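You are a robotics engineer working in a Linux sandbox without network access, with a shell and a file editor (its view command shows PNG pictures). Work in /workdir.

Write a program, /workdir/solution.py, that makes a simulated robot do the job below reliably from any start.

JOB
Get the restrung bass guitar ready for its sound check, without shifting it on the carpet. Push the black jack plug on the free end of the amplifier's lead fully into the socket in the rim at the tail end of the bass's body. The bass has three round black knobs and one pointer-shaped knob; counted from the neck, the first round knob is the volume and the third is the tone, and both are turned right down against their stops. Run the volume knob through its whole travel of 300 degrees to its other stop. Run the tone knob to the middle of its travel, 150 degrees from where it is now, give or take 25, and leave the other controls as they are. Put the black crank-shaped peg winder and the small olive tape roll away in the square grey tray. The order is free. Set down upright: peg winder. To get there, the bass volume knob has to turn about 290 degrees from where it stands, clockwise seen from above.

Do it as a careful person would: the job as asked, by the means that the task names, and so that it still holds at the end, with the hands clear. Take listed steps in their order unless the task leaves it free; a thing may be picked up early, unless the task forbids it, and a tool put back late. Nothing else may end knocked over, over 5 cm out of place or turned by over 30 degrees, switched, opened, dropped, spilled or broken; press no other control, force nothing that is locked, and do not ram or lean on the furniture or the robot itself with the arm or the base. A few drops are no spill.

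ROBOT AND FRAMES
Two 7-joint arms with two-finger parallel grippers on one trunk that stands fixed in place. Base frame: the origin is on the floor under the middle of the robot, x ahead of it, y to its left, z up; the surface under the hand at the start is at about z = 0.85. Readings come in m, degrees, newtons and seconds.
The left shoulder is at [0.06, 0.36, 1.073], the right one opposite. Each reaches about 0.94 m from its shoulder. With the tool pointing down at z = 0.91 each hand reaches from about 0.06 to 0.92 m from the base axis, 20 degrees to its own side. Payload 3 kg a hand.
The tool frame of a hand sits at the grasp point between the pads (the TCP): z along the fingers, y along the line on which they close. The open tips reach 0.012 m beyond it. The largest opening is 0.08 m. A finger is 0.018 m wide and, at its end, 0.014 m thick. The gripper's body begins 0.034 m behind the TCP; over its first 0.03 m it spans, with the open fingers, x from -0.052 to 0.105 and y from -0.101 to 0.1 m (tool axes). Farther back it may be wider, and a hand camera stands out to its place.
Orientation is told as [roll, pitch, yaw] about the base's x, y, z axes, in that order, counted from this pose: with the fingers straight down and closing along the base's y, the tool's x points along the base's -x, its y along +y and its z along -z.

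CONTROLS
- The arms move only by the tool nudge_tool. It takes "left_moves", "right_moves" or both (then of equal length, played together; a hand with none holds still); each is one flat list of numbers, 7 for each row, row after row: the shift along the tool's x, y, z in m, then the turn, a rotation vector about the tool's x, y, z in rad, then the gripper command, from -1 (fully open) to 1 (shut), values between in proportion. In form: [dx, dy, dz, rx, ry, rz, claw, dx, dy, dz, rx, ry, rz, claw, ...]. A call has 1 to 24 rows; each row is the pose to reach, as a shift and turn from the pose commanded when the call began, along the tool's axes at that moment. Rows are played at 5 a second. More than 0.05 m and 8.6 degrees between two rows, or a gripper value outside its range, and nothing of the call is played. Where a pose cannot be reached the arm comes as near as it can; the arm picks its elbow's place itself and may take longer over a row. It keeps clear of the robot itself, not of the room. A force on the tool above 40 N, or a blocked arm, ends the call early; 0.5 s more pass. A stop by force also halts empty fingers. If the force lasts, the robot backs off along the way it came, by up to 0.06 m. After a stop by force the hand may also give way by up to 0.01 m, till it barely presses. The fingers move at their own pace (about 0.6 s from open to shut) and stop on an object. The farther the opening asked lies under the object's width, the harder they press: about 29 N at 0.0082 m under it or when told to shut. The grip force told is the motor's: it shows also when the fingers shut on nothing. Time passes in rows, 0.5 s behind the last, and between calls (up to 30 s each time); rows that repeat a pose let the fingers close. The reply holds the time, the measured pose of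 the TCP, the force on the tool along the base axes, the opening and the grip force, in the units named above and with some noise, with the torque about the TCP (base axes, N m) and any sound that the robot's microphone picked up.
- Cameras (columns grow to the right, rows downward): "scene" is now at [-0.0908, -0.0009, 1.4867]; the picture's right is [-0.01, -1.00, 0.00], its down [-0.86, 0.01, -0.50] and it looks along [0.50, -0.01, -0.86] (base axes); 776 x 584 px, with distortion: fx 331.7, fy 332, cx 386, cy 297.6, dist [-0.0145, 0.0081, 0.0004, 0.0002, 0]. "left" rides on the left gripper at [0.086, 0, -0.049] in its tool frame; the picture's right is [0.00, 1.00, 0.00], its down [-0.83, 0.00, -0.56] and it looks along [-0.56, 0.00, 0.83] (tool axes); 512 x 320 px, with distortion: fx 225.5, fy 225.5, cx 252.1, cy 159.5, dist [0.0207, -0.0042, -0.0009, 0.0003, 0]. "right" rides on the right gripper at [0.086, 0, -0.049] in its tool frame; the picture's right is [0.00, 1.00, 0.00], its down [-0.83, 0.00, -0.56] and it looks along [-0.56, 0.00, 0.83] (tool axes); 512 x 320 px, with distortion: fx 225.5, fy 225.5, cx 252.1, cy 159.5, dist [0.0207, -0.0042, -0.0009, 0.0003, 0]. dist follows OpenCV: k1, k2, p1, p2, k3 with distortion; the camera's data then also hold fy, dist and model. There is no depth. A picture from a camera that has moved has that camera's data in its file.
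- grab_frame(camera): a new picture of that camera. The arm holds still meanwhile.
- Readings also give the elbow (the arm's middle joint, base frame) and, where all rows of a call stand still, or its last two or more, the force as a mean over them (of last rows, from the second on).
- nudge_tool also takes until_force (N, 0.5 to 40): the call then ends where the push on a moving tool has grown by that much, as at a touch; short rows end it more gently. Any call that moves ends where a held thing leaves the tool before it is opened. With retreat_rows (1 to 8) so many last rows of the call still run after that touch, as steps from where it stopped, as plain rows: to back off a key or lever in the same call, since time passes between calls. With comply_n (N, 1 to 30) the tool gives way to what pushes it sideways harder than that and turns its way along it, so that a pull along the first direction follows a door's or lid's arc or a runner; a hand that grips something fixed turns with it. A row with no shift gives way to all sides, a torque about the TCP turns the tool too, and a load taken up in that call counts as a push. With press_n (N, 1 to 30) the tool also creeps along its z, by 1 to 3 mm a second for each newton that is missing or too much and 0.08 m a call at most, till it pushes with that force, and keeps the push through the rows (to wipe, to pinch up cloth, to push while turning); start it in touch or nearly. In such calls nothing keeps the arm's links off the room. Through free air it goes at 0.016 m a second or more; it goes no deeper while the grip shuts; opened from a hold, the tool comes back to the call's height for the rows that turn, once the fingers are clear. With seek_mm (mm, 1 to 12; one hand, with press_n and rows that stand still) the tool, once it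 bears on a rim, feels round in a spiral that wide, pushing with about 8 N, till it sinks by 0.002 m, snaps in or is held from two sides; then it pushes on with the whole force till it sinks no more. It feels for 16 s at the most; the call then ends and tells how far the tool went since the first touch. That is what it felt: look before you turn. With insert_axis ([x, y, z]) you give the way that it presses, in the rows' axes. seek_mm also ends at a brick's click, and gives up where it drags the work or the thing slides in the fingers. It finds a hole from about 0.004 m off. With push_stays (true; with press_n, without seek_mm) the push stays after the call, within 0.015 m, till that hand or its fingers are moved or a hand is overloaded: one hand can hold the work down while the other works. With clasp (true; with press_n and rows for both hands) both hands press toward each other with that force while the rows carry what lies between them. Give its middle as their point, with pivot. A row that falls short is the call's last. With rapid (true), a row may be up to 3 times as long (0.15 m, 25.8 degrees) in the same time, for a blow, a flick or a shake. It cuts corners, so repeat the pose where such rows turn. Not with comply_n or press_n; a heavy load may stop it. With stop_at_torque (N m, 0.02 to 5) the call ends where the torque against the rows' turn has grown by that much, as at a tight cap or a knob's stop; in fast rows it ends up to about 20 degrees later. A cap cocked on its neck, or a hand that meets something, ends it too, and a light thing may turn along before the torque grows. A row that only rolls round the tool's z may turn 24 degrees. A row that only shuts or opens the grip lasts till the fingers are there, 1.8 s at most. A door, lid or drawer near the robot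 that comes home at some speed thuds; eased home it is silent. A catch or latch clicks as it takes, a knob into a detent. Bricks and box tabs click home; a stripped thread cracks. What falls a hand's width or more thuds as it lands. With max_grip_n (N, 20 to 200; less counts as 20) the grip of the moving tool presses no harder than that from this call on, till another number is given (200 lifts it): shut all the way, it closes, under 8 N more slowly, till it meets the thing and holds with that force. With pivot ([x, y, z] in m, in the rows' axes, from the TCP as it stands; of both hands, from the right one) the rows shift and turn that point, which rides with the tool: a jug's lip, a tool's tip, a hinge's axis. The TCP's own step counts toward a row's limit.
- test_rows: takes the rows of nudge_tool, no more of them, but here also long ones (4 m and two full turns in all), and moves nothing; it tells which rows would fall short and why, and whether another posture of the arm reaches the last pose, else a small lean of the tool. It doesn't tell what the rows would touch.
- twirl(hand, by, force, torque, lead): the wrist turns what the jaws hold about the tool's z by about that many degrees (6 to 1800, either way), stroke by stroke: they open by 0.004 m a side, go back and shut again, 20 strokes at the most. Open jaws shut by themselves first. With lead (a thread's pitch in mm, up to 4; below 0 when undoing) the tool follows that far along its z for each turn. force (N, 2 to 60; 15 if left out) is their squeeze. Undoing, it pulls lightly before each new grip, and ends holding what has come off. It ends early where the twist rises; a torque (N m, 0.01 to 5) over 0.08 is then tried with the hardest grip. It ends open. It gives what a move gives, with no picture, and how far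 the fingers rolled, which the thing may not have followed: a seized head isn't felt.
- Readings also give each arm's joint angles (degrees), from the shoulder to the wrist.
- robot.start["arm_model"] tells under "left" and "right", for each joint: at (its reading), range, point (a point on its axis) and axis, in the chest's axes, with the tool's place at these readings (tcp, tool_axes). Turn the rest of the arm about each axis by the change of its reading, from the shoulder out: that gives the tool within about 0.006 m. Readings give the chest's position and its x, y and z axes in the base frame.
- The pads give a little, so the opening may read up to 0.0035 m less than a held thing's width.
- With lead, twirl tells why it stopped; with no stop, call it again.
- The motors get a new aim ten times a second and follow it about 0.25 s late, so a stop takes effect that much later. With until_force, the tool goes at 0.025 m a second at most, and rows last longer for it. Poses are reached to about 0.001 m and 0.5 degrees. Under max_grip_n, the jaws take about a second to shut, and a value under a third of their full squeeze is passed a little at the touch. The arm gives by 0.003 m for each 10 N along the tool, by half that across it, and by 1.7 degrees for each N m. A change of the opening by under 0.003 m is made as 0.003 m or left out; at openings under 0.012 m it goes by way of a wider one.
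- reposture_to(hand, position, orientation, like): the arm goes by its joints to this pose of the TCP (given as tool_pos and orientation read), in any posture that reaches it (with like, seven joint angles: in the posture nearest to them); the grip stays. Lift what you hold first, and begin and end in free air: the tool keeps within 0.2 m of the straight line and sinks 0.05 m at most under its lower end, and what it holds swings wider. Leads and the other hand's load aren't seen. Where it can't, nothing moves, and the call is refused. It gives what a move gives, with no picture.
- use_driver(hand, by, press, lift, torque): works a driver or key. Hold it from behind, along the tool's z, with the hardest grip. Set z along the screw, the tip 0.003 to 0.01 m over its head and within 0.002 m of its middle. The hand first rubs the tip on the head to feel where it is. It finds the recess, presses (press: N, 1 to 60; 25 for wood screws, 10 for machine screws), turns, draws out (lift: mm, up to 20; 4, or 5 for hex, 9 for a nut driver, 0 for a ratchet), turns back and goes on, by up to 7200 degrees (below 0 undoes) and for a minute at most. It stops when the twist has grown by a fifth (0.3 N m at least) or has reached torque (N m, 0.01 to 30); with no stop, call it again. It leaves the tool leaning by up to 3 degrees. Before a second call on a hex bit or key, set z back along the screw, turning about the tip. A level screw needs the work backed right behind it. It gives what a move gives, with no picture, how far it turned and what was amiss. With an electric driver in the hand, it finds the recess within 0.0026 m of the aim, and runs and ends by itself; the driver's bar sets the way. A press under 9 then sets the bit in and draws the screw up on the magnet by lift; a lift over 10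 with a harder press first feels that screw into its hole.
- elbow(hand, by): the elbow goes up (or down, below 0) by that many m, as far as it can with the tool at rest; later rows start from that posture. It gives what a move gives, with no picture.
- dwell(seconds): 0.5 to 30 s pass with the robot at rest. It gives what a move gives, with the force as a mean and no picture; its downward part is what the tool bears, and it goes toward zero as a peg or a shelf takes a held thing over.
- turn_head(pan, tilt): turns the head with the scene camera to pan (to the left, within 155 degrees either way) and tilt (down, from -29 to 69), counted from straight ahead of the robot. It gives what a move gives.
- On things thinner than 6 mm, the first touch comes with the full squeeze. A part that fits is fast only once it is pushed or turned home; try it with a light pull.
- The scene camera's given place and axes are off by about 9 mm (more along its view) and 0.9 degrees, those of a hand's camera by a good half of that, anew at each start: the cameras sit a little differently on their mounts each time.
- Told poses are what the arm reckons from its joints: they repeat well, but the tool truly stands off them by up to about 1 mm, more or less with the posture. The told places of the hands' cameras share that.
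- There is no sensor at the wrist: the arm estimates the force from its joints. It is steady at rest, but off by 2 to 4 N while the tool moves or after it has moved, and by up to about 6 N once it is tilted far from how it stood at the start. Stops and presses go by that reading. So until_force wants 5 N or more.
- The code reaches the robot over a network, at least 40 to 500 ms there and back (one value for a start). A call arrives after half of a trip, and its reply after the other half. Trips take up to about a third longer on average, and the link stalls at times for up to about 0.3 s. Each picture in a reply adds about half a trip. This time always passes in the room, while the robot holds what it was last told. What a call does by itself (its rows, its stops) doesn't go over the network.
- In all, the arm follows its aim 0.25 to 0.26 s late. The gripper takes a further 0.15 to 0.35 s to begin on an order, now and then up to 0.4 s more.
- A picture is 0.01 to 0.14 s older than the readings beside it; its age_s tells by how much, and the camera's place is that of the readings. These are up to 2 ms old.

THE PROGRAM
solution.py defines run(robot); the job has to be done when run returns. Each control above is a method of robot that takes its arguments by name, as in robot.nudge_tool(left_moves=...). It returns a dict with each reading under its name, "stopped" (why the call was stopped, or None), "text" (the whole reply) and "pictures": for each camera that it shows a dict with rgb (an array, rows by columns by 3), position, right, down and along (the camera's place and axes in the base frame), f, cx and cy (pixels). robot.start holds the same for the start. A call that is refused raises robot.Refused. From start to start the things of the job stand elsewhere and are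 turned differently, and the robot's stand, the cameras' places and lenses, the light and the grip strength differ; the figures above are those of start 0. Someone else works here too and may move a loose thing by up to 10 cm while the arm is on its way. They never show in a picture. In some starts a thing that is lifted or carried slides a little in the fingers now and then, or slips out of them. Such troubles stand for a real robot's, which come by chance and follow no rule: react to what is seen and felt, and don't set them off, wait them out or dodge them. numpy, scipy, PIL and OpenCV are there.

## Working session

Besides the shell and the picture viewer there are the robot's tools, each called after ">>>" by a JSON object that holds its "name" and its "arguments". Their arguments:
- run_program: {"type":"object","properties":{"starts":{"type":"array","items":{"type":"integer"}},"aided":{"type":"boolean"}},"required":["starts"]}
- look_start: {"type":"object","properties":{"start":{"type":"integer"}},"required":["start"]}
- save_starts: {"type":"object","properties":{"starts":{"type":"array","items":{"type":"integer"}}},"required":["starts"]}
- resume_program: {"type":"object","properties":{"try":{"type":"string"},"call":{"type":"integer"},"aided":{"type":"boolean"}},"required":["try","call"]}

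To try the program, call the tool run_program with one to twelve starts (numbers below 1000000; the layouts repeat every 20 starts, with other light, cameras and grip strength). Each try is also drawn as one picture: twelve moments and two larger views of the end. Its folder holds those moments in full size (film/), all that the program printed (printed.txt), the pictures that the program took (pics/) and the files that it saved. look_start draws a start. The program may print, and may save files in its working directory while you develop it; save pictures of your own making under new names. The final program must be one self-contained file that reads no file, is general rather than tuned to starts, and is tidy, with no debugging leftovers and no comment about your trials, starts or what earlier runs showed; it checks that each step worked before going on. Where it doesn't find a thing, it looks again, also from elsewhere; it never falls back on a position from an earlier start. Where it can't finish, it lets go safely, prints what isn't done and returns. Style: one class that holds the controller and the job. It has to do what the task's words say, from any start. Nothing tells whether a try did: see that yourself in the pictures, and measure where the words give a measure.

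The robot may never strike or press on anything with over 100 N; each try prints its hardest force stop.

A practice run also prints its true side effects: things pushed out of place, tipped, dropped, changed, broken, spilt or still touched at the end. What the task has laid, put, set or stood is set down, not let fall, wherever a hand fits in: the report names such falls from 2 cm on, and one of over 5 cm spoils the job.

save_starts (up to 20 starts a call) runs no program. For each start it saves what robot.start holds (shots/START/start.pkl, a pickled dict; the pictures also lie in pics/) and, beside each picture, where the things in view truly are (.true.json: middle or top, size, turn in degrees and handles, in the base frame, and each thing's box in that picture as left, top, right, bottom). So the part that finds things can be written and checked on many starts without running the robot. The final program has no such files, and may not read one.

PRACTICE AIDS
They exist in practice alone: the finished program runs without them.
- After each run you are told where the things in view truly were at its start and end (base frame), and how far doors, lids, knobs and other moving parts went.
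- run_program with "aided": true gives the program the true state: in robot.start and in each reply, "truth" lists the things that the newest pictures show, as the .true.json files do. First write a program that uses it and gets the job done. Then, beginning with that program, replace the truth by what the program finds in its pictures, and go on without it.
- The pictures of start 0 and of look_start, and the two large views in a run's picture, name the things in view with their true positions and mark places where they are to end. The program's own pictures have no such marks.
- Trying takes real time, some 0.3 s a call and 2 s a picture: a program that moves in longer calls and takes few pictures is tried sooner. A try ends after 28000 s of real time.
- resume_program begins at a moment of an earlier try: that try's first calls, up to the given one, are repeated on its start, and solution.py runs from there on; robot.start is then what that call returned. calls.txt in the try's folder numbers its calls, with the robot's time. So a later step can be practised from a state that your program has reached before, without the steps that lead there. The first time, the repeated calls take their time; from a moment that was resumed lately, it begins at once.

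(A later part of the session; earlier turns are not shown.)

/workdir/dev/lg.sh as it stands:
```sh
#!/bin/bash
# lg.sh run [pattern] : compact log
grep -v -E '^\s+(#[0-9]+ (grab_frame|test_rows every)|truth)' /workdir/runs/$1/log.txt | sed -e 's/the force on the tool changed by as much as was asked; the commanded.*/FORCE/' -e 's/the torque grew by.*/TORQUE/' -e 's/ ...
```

```bash
cd /workdir/dev; ls; wc -l src/*; W=170 ./lg.sh 015_start50 | head -220
```

```text
amp.py
base.py
build.sh
cal0.py
cal1.py
col.py
crops.py
drop.txt
ds.py
ed.py
fix0.npy
fixes.pkl
geo.py
lg.sh
meas.py
mont.py
off.py
side.py
src
t1.py
t10.py
t11.py
t2.py
t3.py
t4.py
t5.py
t6.py
t7.py
t7b.py
t8.py
t9.py
zoom.py
  135 src/a_head.py
  135 src/b_move.py
  247 src/c_see.py
  536 src/d_job.py
   46 src/z_debug.py
 1099 total
   #1 l [0.4193,0.2998,1.2796] [-0.2,-0.1,0.0] F[0.2,0.7,0.1] M0.01 gap 0.0802  
   #2 r [0.399,-0.6604,1.1604] [0.3,9.9,0.0] F[-0.7,-0.5,0.7] M0.1 gap 0.0802  
   #4 r [0.5203,-0.6594,1.12] [-0.3,-22.0,0.0] F[-0.5,-1.3,2.1] M-0.18 gap 0.0802  
   #6 r [0.5497,-0.5003,1.1596] [-0.3,9.8,-69.8] F[0.4,-0.7,1.1] M-0.06 gap 0.0802  
   #8 r [0.5207,-0.1998,1.1509] [0.3,9.8,0.2] F[-0.4,-0.6,1.0] M-0.07 gap 0.0802  
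   #10 r [0.5491,-0.4498,1.1507] [0.2,14.9,89.9] F[-0.8,-1.0,1.9] M-0.21 gap 0.0802  
   18.6 seek([amplifier]) -> True
           = Thing([0.83,-0.5659,0.85] 1 q0.86 c5825)
   18.6 seek([bass]) -> True
           = Thing([0.6838,-0.0869,0.85] 0 q0.83 c285)
   18.6 seek([plug]) -> True
           = Thing([0.5971,-0.3002,0.85] 0 q0.79 c295)
   18.6 seek([tray]) -> True
           = Thing([0.5024,-0.6878,0.85] 19 q0.99 c2331)
   18.6 seek([tape]) -> True
           = Thing([0.3865,-0.6821,0.85] 0 q0.82 c126)
   18.6 seek([winder]) -> True
           = Thing([0.4679,-0.5923,0.85] -96 q0.74 c450)
   18.6 grasps([tape]) -> [Plan({'cost': 0.463,'pitch': 0,'yaw': 0.0})]
   18.6 grasps([winder]) -> [Plan({'cost': 0.001,'pitch': 0,'yaw': -6.162})]
   #13 r [0.386,-0.6828,0.9608] [-0.2,0.0,-0.4] F[-0.2,-0.4,2.7] M-0.14 gap 0.0802  
   30.0 still_there([tape]) -> True
           = Thing([0.3861,-0.6832,0.85] 0 q0.90 c301)
   #15 r [0.3871,-0.6828,0.8887] [-0.2,-0.1,0.2] F[-0.2,-0.8,1.6] M-0.09 gap 0.0429  
   #17 r [0.3857,-0.683,0.8647] [0.4,-0.1,0.1] F[-0.1,-1.1,2.4] M0.07 gap 0.0429 {'until_force': 8} 
   #18 r [0.3856,-0.683,0.865] [0.4,-0.1,0.1] F[-0.3,-1.2,2.0] M0.07 gap 0.0262 {'max_grip_n': 20} 
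   36.0 take([tape]) -> True
           = Thing([0.3861,-0.6832,0.85] 0 q0.90 c301)
   #19 r [0.386,-0.6831,0.9002] [0.4,40.2,0.3] F[0.2,0.1,1.0] M-0.1 gap 0.0262  
   #20 r [0.3858,-0.6832,0.8997] [0.2,40.0,0.3] F[0.1,-0.6,1.4] M-0.07 gap 0.0403  
   #21 r [0.3858,-0.6832,0.8997] [0.2,40.0,0.3] F[0.1,-0.6,1.4] M-0.08 gap 0.0  
DROPPED tape
   #22 r [0.3858,-0.683,0.9345] [0.2,40.0,0.3] F[-0.8,-0.2,0.0] M-0.13 gap 0.0  
   #23 r [0.3858,-0.683,0.9349] [0.2,40.0,0.3] F[-0.9,-0.4,0.3] M-0.15 gap 0.008  
   #24 r [0.4083,-0.6826,0.9619] [0.2,40.0,0.3] F[-0.7,-0.5,0.9] M-0.32 gap 0.008  
   45.2 stow([tape]) -> None
   #25 r [0.3545,-0.6835,0.9902] [0.1,-0.1,0.2] F[-0.1,-0.8,2.2] M-0.21 gap 0.0798  
   #27 r [0.3546,-0.6832,0.9894] [-0.2,0.0,-60.6] F[0.1,-0.9,1.9] M-0.13 gap 0.0798  
   51.0 seek([tape]) -> True
           = Thing([0.3714,-0.6824,0.85] 0 q0.83 c394)
   51.0 search([tape]) -> None
   51.0 grasps([tape]) -> [Plan({'cost': 0.463,'pitch': 0,'yaw': 0.0})]
   51.0 grasps([winder]) -> [Plan({'cost': 0.001,'pitch': 0,'yaw': -6.162})]
   #30 r [0.3708,-0.6821,0.9606] [0.2,0.0,0.1] F[0.2,-0.9,1.7] M-0.05 gap 0.0798  
   55.9 still_there([tape]) -> True
           = Thing([0.371,-0.6828,0.85] 0 q0.82 c295)
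   #32 r [0.371,-0.6828,0.8886] [0.1,-0.1,0.1] F[0.7,-0.5,1.5] M0.02 gap 0.0452  
   #34 r [0.3707,-0.6835,0.8649] [0.1,-0.1,0.1] F[0.3,-1.1,1.5] M0.01 gap 0.0422 {'until_force': 8} 
   #35 r [0.3708,-0.6833,0.8649] [-0.4,-0.1,0.2] F[1.1,-0.4,2.0] M-0.1 gap 0.0262 {'max_grip_n': 20} 
   61.7 take([tape]) -> True
           = Thing([0.371,-0.6828,0.85] 0 q0.82 c295)
   #36 r [0.3702,-0.6832,0.8992] [-0.4,-0.1,0.2] F[0.5,-1.0,1.2] M-0.17 gap 0.0262  
   #38 r [0.5088,-0.686,0.9004] [0.1,0.0,-26.5] F[0.1,-1.9,1.3] M-0.18 gap 0.0262  
   66.7 still_there([tray]) -> True
           = Thing([0.5009,-0.687,0.85] 18 q0.96 c6887)
   #40 r [0.5061,-0.6842,0.8833] [0.2,0.0,-26.4] F[-0.7,-1.5,1.9] M-0.07 gap 0.0262  
   #41 r [0.5062,-0.6861,0.8689] [0.1,0.0,-26.4] F[-0.4,-0.2,4.9] M-0.13 gap 0.0262 {'until_force': 7} 
   #42 r [0.5063,-0.686,0.8674] [-0.2,0.4,-26.4] F[-0.4,-0.4,2.2] M-0.08 gap 0.0353  
   #43 r [0.5066,-0.6854,0.902] [-0.2,0.4,-26.4] F[0.2,-0.6,0.9] M-0.17 gap 0.0353  
   73.5 stow([tape]) -> None
   #44 r [0.5062,-0.6857,0.9604] [-0.3,0.4,-26.4] F[-0.2,-0.6,1.0] M-0.09 gap 0.0802  
   #45 r [0.5066,-0.6857,0.9936] [0.0,-0.2,-19.8] F[-0.2,0.1,1.4] M-0.24 gap 0.0802  
   #47 r [0.506,-0.6864,0.9941] [0.1,-0.1,60.1] F[-0.1,-1.4,1.4] M-0.15 gap 0.0802  
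   79.7 seek([tray]) -> True
           = Thing([0.5009,-0.6881,0.85] 18 q0.92 c6362)
   79.7 seek([tape]) -> True
           = Thing([0.5067,-0.6862,0.854] 0 q0.83 c373)
   79.7 search([tape]) -> None
   79.7 grasps([winder]) -> [Plan({'cost': 0.568,'pitch': 0,'yaw': -6.162})]
   #50 r [0.468,-0.5925,0.9638] [-0.2,-0.4,-6.6] F[0.1,-1.2,1.7] M-0.07 gap 0.0802  
   83.6 still_there([winder]) -> True
           = Thing([0.4674,-0.5925,0.85] -94 q0.85 c753)
   #52 r [0.4674,-0.5919,0.9444] [0.1,0.3,-5.9] F[0.1,-0.8,2.3] M-0.25 gap 0.0452  
   #54 r [0.4676,-0.5921,0.9103] [0.2,-0.1,-6.4] F[0.4,-1.3,2.3] M-0.09 gap 0.0296 {'until_force': 8} 
   #55 r [0.4676,-0.5921,0.9101] [0.2,-0.1,-6.4] F[0.5,-1.4,2.2] M-0.09 gap 0.0137 {'max_grip_n': 200} 
   89.5 take([winder]) -> True
           = Thing([0.4674,-0.5925,0.85] -94 q0.85 c753)
   #56 r [0.4678,-0.5924,0.9452] [-0.2,24.8,-6.2] F[0.8,-0.2,1.1] M0.07 gap 0.0137  
   #57 r [0.4677,-0.5923,0.9453] [-0.2,24.8,-6.2] F[0.6,-0.5,1.3] M0.06 gap 0.0395  
   #58 r [0.4677,-0.5923,0.9453] [-0.2,24.8,-6.2] F[0.6,-0.4,1.4] M0.07 gap 0.0  
DROPPED winder
   #59 r [0.4674,-0.5928,0.9807] [-0.2,24.7,-6.2] F[0.7,-0.8,0.2] M-0.18 gap 0.0  
   #60 r [0.4673,-0.5929,0.9803] [0.4,24.8,-6.0] F[-0.5,0.0,1.1] M-0.07 gap 0.0099  
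   #61 r [0.4822,-0.5939,1.0122] [0.4,24.8,-6.0] F[0.7,-0.8,0.1] M-0.13 gap 0.0099  
   97.8 stow([winder]) -> None
   #62 r [0.428,-0.5889,0.9902] [-0.4,0.3,0.1] F[0.4,-1.7,1.3] M-0.03 gap 0.0802  
   #64 r [0.428,-0.5892,0.9897] [0.1,0.0,-60.4] F[-1.0,-0.4,1.3] M-0.1 gap 0.0802  
  102.7 seek([winder]) -> True
           = Thing([0.5004,-0.617,0.85] 157 q0.70 c611 LYING)
  102.7 search([winder]) -> None
   #66 r [0.5002,-0.6164,0.9597] [0.1,0.3,-23.0] F[-0.1,-0.8,1.1] M-0.15 gap 0.0802  
  105.8 seek([winder]) -> True
           = Thing([0.5007,-0.6171,0.85] 156 q0.50 c561 LYING)
  105.8 still_there([winder]) -> True
           = Thing([0.5007,-0.6171,0.85] 156 q0.50 c561 LYING)
   #68 r [0.5011,-0.6174,0.8905] [-0.1,-0.3,-23.3] F[0.1,-0.6,1.9] M-0.21 gap 0.027  
   #70 r [0.5014,-0.6176,0.8874] [-0.2,-0.3,-23.2] F[-0.1,-1.4,3.7] M-0.18 gap 0.027 {'until_force': 8} stopped in row 3 (right hand): FORCE
   #71 r [0.5011,-0.6175,0.8873] [-0.2,-0.3,-23.2] F[0.0,-1.2,3.7] M-0.08 gap 0.027 {'until_force': 8} stopped in row 3 (right hand): FORCE
   #72 r [0.4997,-0.6171,0.9602] [0.1,0.2,-23.3] F[0.1,-0.9,0.4] M-0.15 gap 0.027  
  113.2 take([winder]) -> False
           = Thing([0.5007,-0.6171,0.85] 156 q0.50 c561 LYING)
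  113.2 stand_up() -> None
   #73 r [0.5012,-0.617,0.9897] [0.0,0.2,-20.1] F[0.1,-0.3,1.2] M-0.21 gap 0.0798  
   #75 r [0.5009,-0.6171,0.9897] [0.1,-0.2,40.4] F[-0.4,-0.7,0.9] M-0.05 gap 0.0798  
  118.0 seek([tray]) -> True
           = Thing([0.5003,-0.6866,0.85] 18 q0.91 c6845)
  118.0 seek([winder]) -> True
           = Thing([0.5005,-0.6172,0.85] 156 q0.60 c850 LYING)
  118.0 search([winder]) -> None
   #77 r [0.5001,-0.6176,0.9595] [0.2,-0.2,-24.4] F[0.3,0.2,2.5] M-0.02 gap 0.0798  
  122.1 seek([winder]) -> False
           = Thing([0.5005,-0.6172,0.85] 156 q0.60 c850 LYING)
   #79 r [0.5014,-0.6174,0.9905] [-0.4,-0.1,-19.6] F[0.2,-0.9,1.2] M-0.13 gap 0.0798  
   #81 r [0.5002,-0.6164,0.9899] [0.4,-0.1,59.9] F[-0.7,-1.1,1.4] M-0.12 gap 0.0798  
  127.6 seek([tray]) -> True
           = Thing([0.5007,-0.6868,0.85] 18 q0.91 c6661)
  127.6 seek([winder]) -> True
           = Thing([0.5008,-0.617,0.85] 157 q0.59 c822 LYING)
  127.6 search([winder]) -> None
  127.6 still_there([winder]) -> False
           = Thing([0.5008,-0.617,0.85] 157 q0.59 c822 LYING)
  127.6 take([winder]) -> False
           = Thing([0.5008,-0.617,0.85] 157 q0.59 c822 LYING)
  127.6 stand_up() -> None
   #83 r [0.5002,-0.6171,0.9901] [-0.2,0.0,60.1] F[0.3,-0.5,0.6] M-0.14 gap 0.0798  
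   #85 r [0.501,-0.6171,0.9902] [-0.2,-0.1,-0.4] F[-0.1,-0.5,2.0] M-0.18 gap 0.0798  
  133.2 seek([tray]) -> True
           = Thing([0.4999,-0.6876,0.85] 18 q0.92 c7263)
  133.2 seek([winder]) -> True
           = Thing([0.5011,-0.617,0.85] 157 q0.62 c768 LYING)
  133.2 search([winder]) -> None
   #87 r [0.501,-0.6175,0.96] [0.3,0.1,-22.7] F[-0.2,-0.7,2.2] M0.02 gap 0.0798  
  136.2 still_there([winder]) -> True
           = Thing([0.5007,-0.6167,0.85] 157 q0.50 c562 LYING)
   #89 r [0.5008,-0.6161,0.8902] [-0.1,0.0,-23.0] F[-0.1,-0.5,1.7] M-0.11 gap 0.027  
   #91 r [0.5009,-0.6162,0.8874] [-0.2,0.0,-23.0] F[0.1,0.3,1.1] M-0.18 gap 0.027 {'until_force': 8} stopped in row 2 (right hand): FORCE
   #92 r [0.5012,-0.6165,0.8874] [-0.2,0.0,-23.0] F[0.0,-0.8,2.8] M-0.16 gap 0.027 {'until_force': 8} stopped in row 2 (right hand): FORCE
   #93 r [0.5,-0.6173,0.9591] [0.3,0.0,-23.0] F[0.6,-2.2,0.6] M-0.12 gap 0.027  
  142.9 take([winder]) -> False
           = Thing([0.5007,-0.6167,0.85] 157 q0.50 c562 LYING)
  142.9 stand_up() -> None
   #94 r [0.5011,-0.616,0.9906] [-0.3,0.0,-20.2] F[-0.1,-1.4,1.3] M-0.14 gap 0.0798  
   #96 r [0.501,-0.6175,0.9902] [0.0,-0.2,40.3] F[0.2,-0.8,2.4] M-0.11 gap 0.0798  
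  147.5 seek([tray]) -> True
           = Thing([0.5007,-0.6872,0.85] 18 q0.89 c6780)
  147.5 seek([winder]) -> True
           = Thing([0.501,-0.617,0.85] 157 q0.59 c855 LYING)
  147.5 search([winder]) -> None
   #98 r [0.501,-0.6162,0.9594] [0.1,0.3,-23.1] F[0.1,-1.1,2.4] M-0.09 gap 0.0798  
  151.6 seek([winder]) -> False
           = Thing([0.501,-0.617,0.85] 157 q0.59 c855 LYING)
   #100 r [0.5008,-0.6177,0.9903] [-0.2,0.0,-19.9] F[-0.3,0.6,1.9] M-0.09 gap 0.0798  
   #102 r [0.5007,-0.6165,0.9902] [-0.1,0.1,60.0] F[0.6,-0.5,1.5] M-0.09 gap 0.0798  
  157.5 seek([tray]) -> True
           = Thing([0.5007,-0.6868,0.85] 17 q0.89 c6602)
  157.5 seek([winder]) -> True
           = Thing([0.5009,-0.6169,0.85] 157 q0.59 c825 LYING)
  157.5 search([winder]) -> None
  157.5 still_there([winder]) -> False
           = Thing([0.5009,-0.6169,0.85] 157 q0.59 c825 LYING)
  157.5 take([winder]) -> False
           = Thing([0.5009,-0.6169,0.85] 157 q0.59 c825 LYING)
  157.5 stand_up() -> None
   #104 r [0.5012,-0.6172,0.9899] [0.1,-0.3,60.0] F[0.9,-1.3,2.0] M-0.15 gap 0.0798  
   #106 r [0.5007,-0.6167,0.9899] [-0.3,-0.2,-0.2] F[1.0,-1.1,1.8] M-0.11 gap 0.0798  
  163.1 seek([tray]) -> True
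           = Thing([0.4999,-0.6876,0.85] 19 q0.91 c7278)
  163.1 seek([winder]) -> True
           = Thing([0.501,-0.617,0.85] 157 q0.61 c780 LYING)
  163.1 search([winder]) -> None
   #108 r [0.5008,-0.617,0.9605] [0.0,0.0,-22.5] F[-0.7,-1.3,2.0] M-0.04 gap 0.0798  
  166.1 seek([winder]) -> False
           = Thing([0.501,-0.617,0.85] 157 q0.61 c780 LYING)
   #110 r [0.5013,-0.6169,0.9897] [0.2,0.4,-20.2] F[0.2,-0.4,1.9] M-0.05 gap 0.0798  
   #112 r [0.501,-0.6168,0.9896] [-0.2,0.1,40.3] F[0.8,-0.3,1.7] M-0.07 gap 0.0798  
  171.3 seek([tray]) -> True
           = Thing([0.5003,-0.687,0.85] 18 q0.91 c6825)
  171.3 seek([winder]) -> True
           = Thing([0.501,-0.6168,0.85] 157 q0.58 c843 LYING)
  171.3 search([winder]) -> None
  171.3 still_there([winder]) -> False
           = Thing([0.501,-0.6168,0.85] 157 q0.58 c843 LYING)
  171.3 take([winder]) -> False
           = Thing([0.501,-0.6168,0.85] 157 q0.58 c843 LYING)
  171.3 stand_up() -> None
   #114 r [0.501,-0.6169,0.9897] [-0.2,0.1,40.1] F[0.9,-0.3,1.7] M-0.06 gap 0.0798  
   #116 r [0.5008,-0.6175,0.9905] [0.1,0.0,-20.4] F[0.3,0.3,1.2] M-0.08 gap 0.0798  
  176.8 seek([tray]) -> True
           = Thing([0.5003,-0.687,0.85] 18 q0.91 c6793)
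  176.8 seek([winder]) -> True
           = Thing([0.5005,-0.6169,0.85] 157 q0.60 c848 LYING)
  176.8 search([winder]) -> None
   #118 r [0.5007,-0.6166,0.96] [0.1,-0.1,-23.1] F[-0.1,-0.5,2.2] M-0.13 gap 0.0798  
  179.2 seek([winder]) -> False
           = Thing([0.5005,-0.6169,0.85] 157 q0.60 c848 LYING)
   #120 r [0.5006,-0.6168,0.9894] [0.1,0.1,-19.9] F[0.9,-1.0,0.8] M-0.12 gap 0.0798  
   #122 r [0.5007,-0.6162,0.9905] [0.2,0.2,60.0] F[0.9,-1.4,0.3] M-0.03 gap 0.0798  
  184.8 seek([tray]) -> True
           = Thing([0.5001,-0.6866,0.85] 18 q0.91 c6648)
  184.8 seek([winder]) -> True
           = Thing([0.5008,-0.6169,0.85] 157 q0.59 c810 LYING)
  184.8 search([winder]) -> None
  184.8 still_there([winder]) -> False
           = Thing([0.5008,-0.6169,0.85] 157 q0.59 c810 LYING)
  184.8 take([winder]) -> False
           = Thing([0.5008,-0.6169,0.85] 157 q0.59 c810 LYING)
  184.8 stand_up() -> None
   #124 r [0.5005,-0.6175,0.9903] [-0.3,0.0,59.8] F[-0.2,-1.6,0.9] M-0.09 gap 0.0798  
   #126 r [0.501,-0.6171,0.9898] [0.1,0.0,-20.0] F[0.8,-1.3,0.9] M-0.1 gap 0.0798  
  190.7 seek([tray]) -> True
           = Thing([0.5001,-0.6866,0.85] 19 q0.91 c6666)
  190.7 seek([winder]) -> True
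           = Thing([0.5008,-0.6169,0.85] 157 q0.59 c819 LYING)
  190.7 search([winder]) -> None
   #128 r [0.5007,-0.6167,0.9605] [0.2,-0.1,-23.1] F[-0.5,-1.2,2.3] M-0.18 gap 0.0798  
  193.2 seek([winder]) -> False
           = Thing([0.5008,-0.6169,0.85] 157 q0.59 c819 LYING)
   #130 r [0.5008,-0.6165,0.9901] [-0.1,0.2,-20.1] F[-0.1,-1.5,1.3] M-0.19 gap 0.0798  
   #132 r [0.5007,-0.6174,0.9896] [0.0,0.3,40.0] F[-0.3,-0.8,1.4] M-0.09 gap 0.0798  
  198.5 seek([tray]) -> True
```

```bash
cd /workdir/dev; cat src/a_head.py; cat drop.txt
```

```text
"""Get the bass ready for its sound check: tidy up, set two knobs and plug the lead in.

Things are found by fitting their shapes to pictures from the right hand's camera, whose mount is
calibrated on the grain of the bench. Lengths are in metres, angles in degrees, forces in newtons.
"""
from itertools import product
from types import SimpleNamespace

import cv2
import numpy as np
from scipy.optimize import least_squares
from scipy.spatial import ConvexHull
from scipy.spatial.transform import Rotation

UP = np.array([0.0, 0.0, 1.0])
FINGERS_DOWN = np.diag([-1.0, 1.0, -1.0])
BENCH = 0.85


def turned(vector):
    """The rotation matrix for a rotation vector in degrees."""
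    return Rotation.from_rotvec(np.asarray(vector, float), degrees=True).as_matrix()


def facing(yaw, pitch=0.0, roll=0.0):
    """The tool's axes for an orientation as the robot tells it."""
    return Rotation.from_euler("xyz", [roll, pitch, yaw], degrees=True).as_matrix() @ FINGERS_DOWN


def heading(vector):
    return np.degrees(np.arctan2(vector[1], vector[0]))


def wrapped(angle, period=360):
    return (angle + period / 2) % period - period / 2


def ramp(value, zero, one):
    return np.clip((value - zero) / (one - zero), 0, 1)


def block(*spans):
    """The corners of a box, given its spans along x, y and z."""
    return np.array(list(product(*spans)), float)


def rod(profile, at=(0, 0, 0), along_x=False):
    """Points on a round part, given as (distance along its axis, radius) pairs."""
    angles = np.radians(np.arange(0, 360, 15))
    points = np.array([(r * np.cos(a), r * np.sin(a), t) for t, r in profile for a in angles])
    return (points[:, [2, 0, 1]] if along_x else points) + at


def shape(looks, cell, symmetry=360, tint=None):
    """A thing as convex parts, listed under the look that they have in a picture."""
    return SimpleNamespace(looks=looks, cell=cell, symmetry=symmetry, tint=tint,
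                           parts=next(iter(looks.values())))


# The things, each in a frame of its own that lies on the bench.
TAPE_WIDTH, TAPE_HEIGHT = 0.027, 0.018
TAPE = shape({"roll": [rod([(0, TAPE_WIDTH / 2), (TAPE_HEIGHT, TAPE_WIDTH / 2)])]}, 0.003, 0, "olive")

# The winder's z runs up its handle, and its head lies towards -x.
HANDLE_WIDTH, HANDLE_GRIP = 0.0135, 0.06
HEAD = block((-0.036, -0.009), (-0.0065, 0.0065), (0, 0.02))
CRANK = block((-0.03, 0.006), (-0.0042, 0.0042), (0.02, 0.0245))
HANDLE = rod([(0.0245, 0.0048), (0.065, 0.0065), (0.074, 0.0045)])
WINDER = shape({"glossy": [HEAD, CRANK, HANDLE], "black": [HANDLE]}, 0.003)
# Fallen on either side, its frame lies under the grip, with x along the handle towards the crank.
FALLEN_WINDERS = [shape({"glossy": [part[:, [2, 0, 1]] * (-1, side, 1) + (HANDLE_GRIP, 0, HANDLE_WIDTH / 2)
                                    for part in WINDER.parts]}, 0.003) for side in (-1, 1)]

TRAY_HALF, TRAY_HEIGHT, TRAY_FLOOR, TRAY_WALL = np.array([0.055, 0.05]), 0.025, 0.004, 0.006
TRAY = shape({"grey": [np.vstack([rod([(0.014, 0.007), (TRAY_HEIGHT, 0.008)], (*(TRAY_HALF - 0.007) * side, 0))
                                  for side in product((-1, 1), repeat=2)])]}, 0.006, 180)

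# The plug's x runs from the barrel's front along the pin.
PIN_LENGTH, BARREL_RADIUS = 0.0305, 0.0062
PIN = rod([(0, 0.003), (PIN_LENGTH, 0.003)], (0, 0, BARREL_RADIUS), along_x=True)
BARREL = rod([(-0.034, 0.0035), (-0.022, BARREL_RADIUS), (0, BARREL_RADIUS)], (0, 0, BARREL_RADIUS), along_x=True)
PLUG = shape({"foreign": [PIN, BARREL], "metal": [PIN]}, 0.002, tint="dim")

# The bass's frame lies under the tone knob, with y along the knobs towards the neck.
CAPS = {"volume": np.array([-0.009, 0.085, 0.0612]), "boost": np.array([0.0003, 0.043, 0.0575]),
        "tone": np.array([0.0, 0.0, 0.0545])}
KNOB_WIDTH = 0.0256
KNOBS = shape({"fitting": [rod([(-0.014, 0.013), (-0.001, 0.011)], cap) for cap in CAPS.values()]
               + [rod([(-0.012, 0.011), (0, 0.006)], (-0.017, -0.0385, 0.05))]}, 0.003)

CAP = shape({"cap": [rod([(-0.0002, 0.008), (0, 0.008)])]}, 0.001, 0)
SOCKET = shape({"ring": [rod([(0, 0.0078), (0.0002, 0.0078)], along_x=True)]}, 0.002)
SOCKET_PLACE, SOCKET_YAW, SOCKET_RISE = np.array([0.035, -0.055, 0.018]), 127.4, 3.3
BARE_TOP = np.array([-0.18, 0.075, 0.0475])

# The amplifier's frame lies under the middle of its front, with x into the cabinet.
AMPLIFIER = shape({"grille": [block((-0.005, 0.005), (-0.112, 0.112), (0.008, 0.168))]}, 0.008, 180)
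HANGING_LEAD = np.array([(0, 0.09, 0.203), (-0.043, 0.09, 0.203), (-0.071, 0.091, 0.186), (-0.086, 0.094, 0.152),
                         (-0.103, 0.109, 0.09), (-0.121, 0.126, 0.03), (-0.141, 0.146, 0.003)])

# The hand in its tool frame, as boxes on the side of +y; the fingers are given from their pads.
PALM = np.array([[(-0.026, -1, -0.1), (0.026, 0.102, -0.034)], [(-0.054, -1, -0.1), (0.106, 0.02, -0.044)],
                 [(-0.055, -1, -0.3), (0.055, 0.055, -0.1)]])
FINGER = np.array([[(-0.009, 0, -0.012), (0.009, 0.015, 0.012)], [(-0.011, 0, -0.034), (0.011, 0.026, -0.012)]])
SHOULDER = {"left": np.array([0.06, 0.36, 1.073]), "right": np.array([0.06, -0.36, 1.073])}
OPEN = 0.08

SHAPES = {"amplifier": [AMPLIFIER], "bass": [KNOBS], "plug": [PLUG], "tray": [TRAY], "tape": [TAPE],
          "winder": [WINDER, *FALLEN_WINDERS]}
WIDTHS = {"tape": (TAPE_WIDTH, TAPE_HEIGHT), "winder": (HANDLE_WIDTH,), "plug": (2 * BARREL_RADIUS,), "knob": (KNOB_WIDTH,)}

CRUISE = BENCH + 0.11
CARRY = 0.035
GOOD_FIT = 0.5
SURVEY = [((0.40, -0.66, 1.16), (0, 10)), ((0.52, -0.66, 1.12), (0, -22)), ((0.55, -0.50, 1.16), (-70, 10)),
          ((0.52, -0.20, 1.15), (0, 10)), ((0.55, -0.45, 1.15), (90, 15))]
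REGIONS = {"amplifier": ((0.8, -0.65), 0.3), "bass": ((0.65, -0.2), 0.3), "plug": ((0.6, -0.4), 0.35),
           "tray": ((0.55, -0.6), 0.4), "tape": ((0.55, -0.6), 0.4), "winder": ((0.55, -0.6), 0.4)}
FARTHER_SURVEY = [((0.45, -0.85, 1.12), (-30, 0)), ((0.50, -0.60, 1.10), (140, 10)), ((0.55, -0.40, 1.10), (20, -10)),
                  ((0.55, -0.02, 1.15), (40, 0))]


class SoundCheck:
    """The controller and the job."""

    def __init__(self, robot):
        self.robot = robot
        self.state = dict(robot.start)
        self.opening = {"left": OPEN, "right": OPEN}
        self.mount = np.zeros(6)
        self.wood = None
        self.calibrated, self.matches = [], []
        self.things = {}
        self.held = None


SoundCheck.set_knobs=lambda s:None
SoundCheck.plug_in=lambda s:None
_take=SoundCheck.take; DONE=set()
def tk(s,name,plan):
    r=_take(s,name,plan)
    if r and name not in DONE:
        DONE.add(name); p,a=s.pose()
        s.go((p+0.035*UP,a@turned([0,25 if name=='winder' else 40,0])),step=0.02); s.grip(0.04); s.grip(0)
        LOG.write('DROPPED %s\n'%name)
    return r
SoundCheck.take=tk
```

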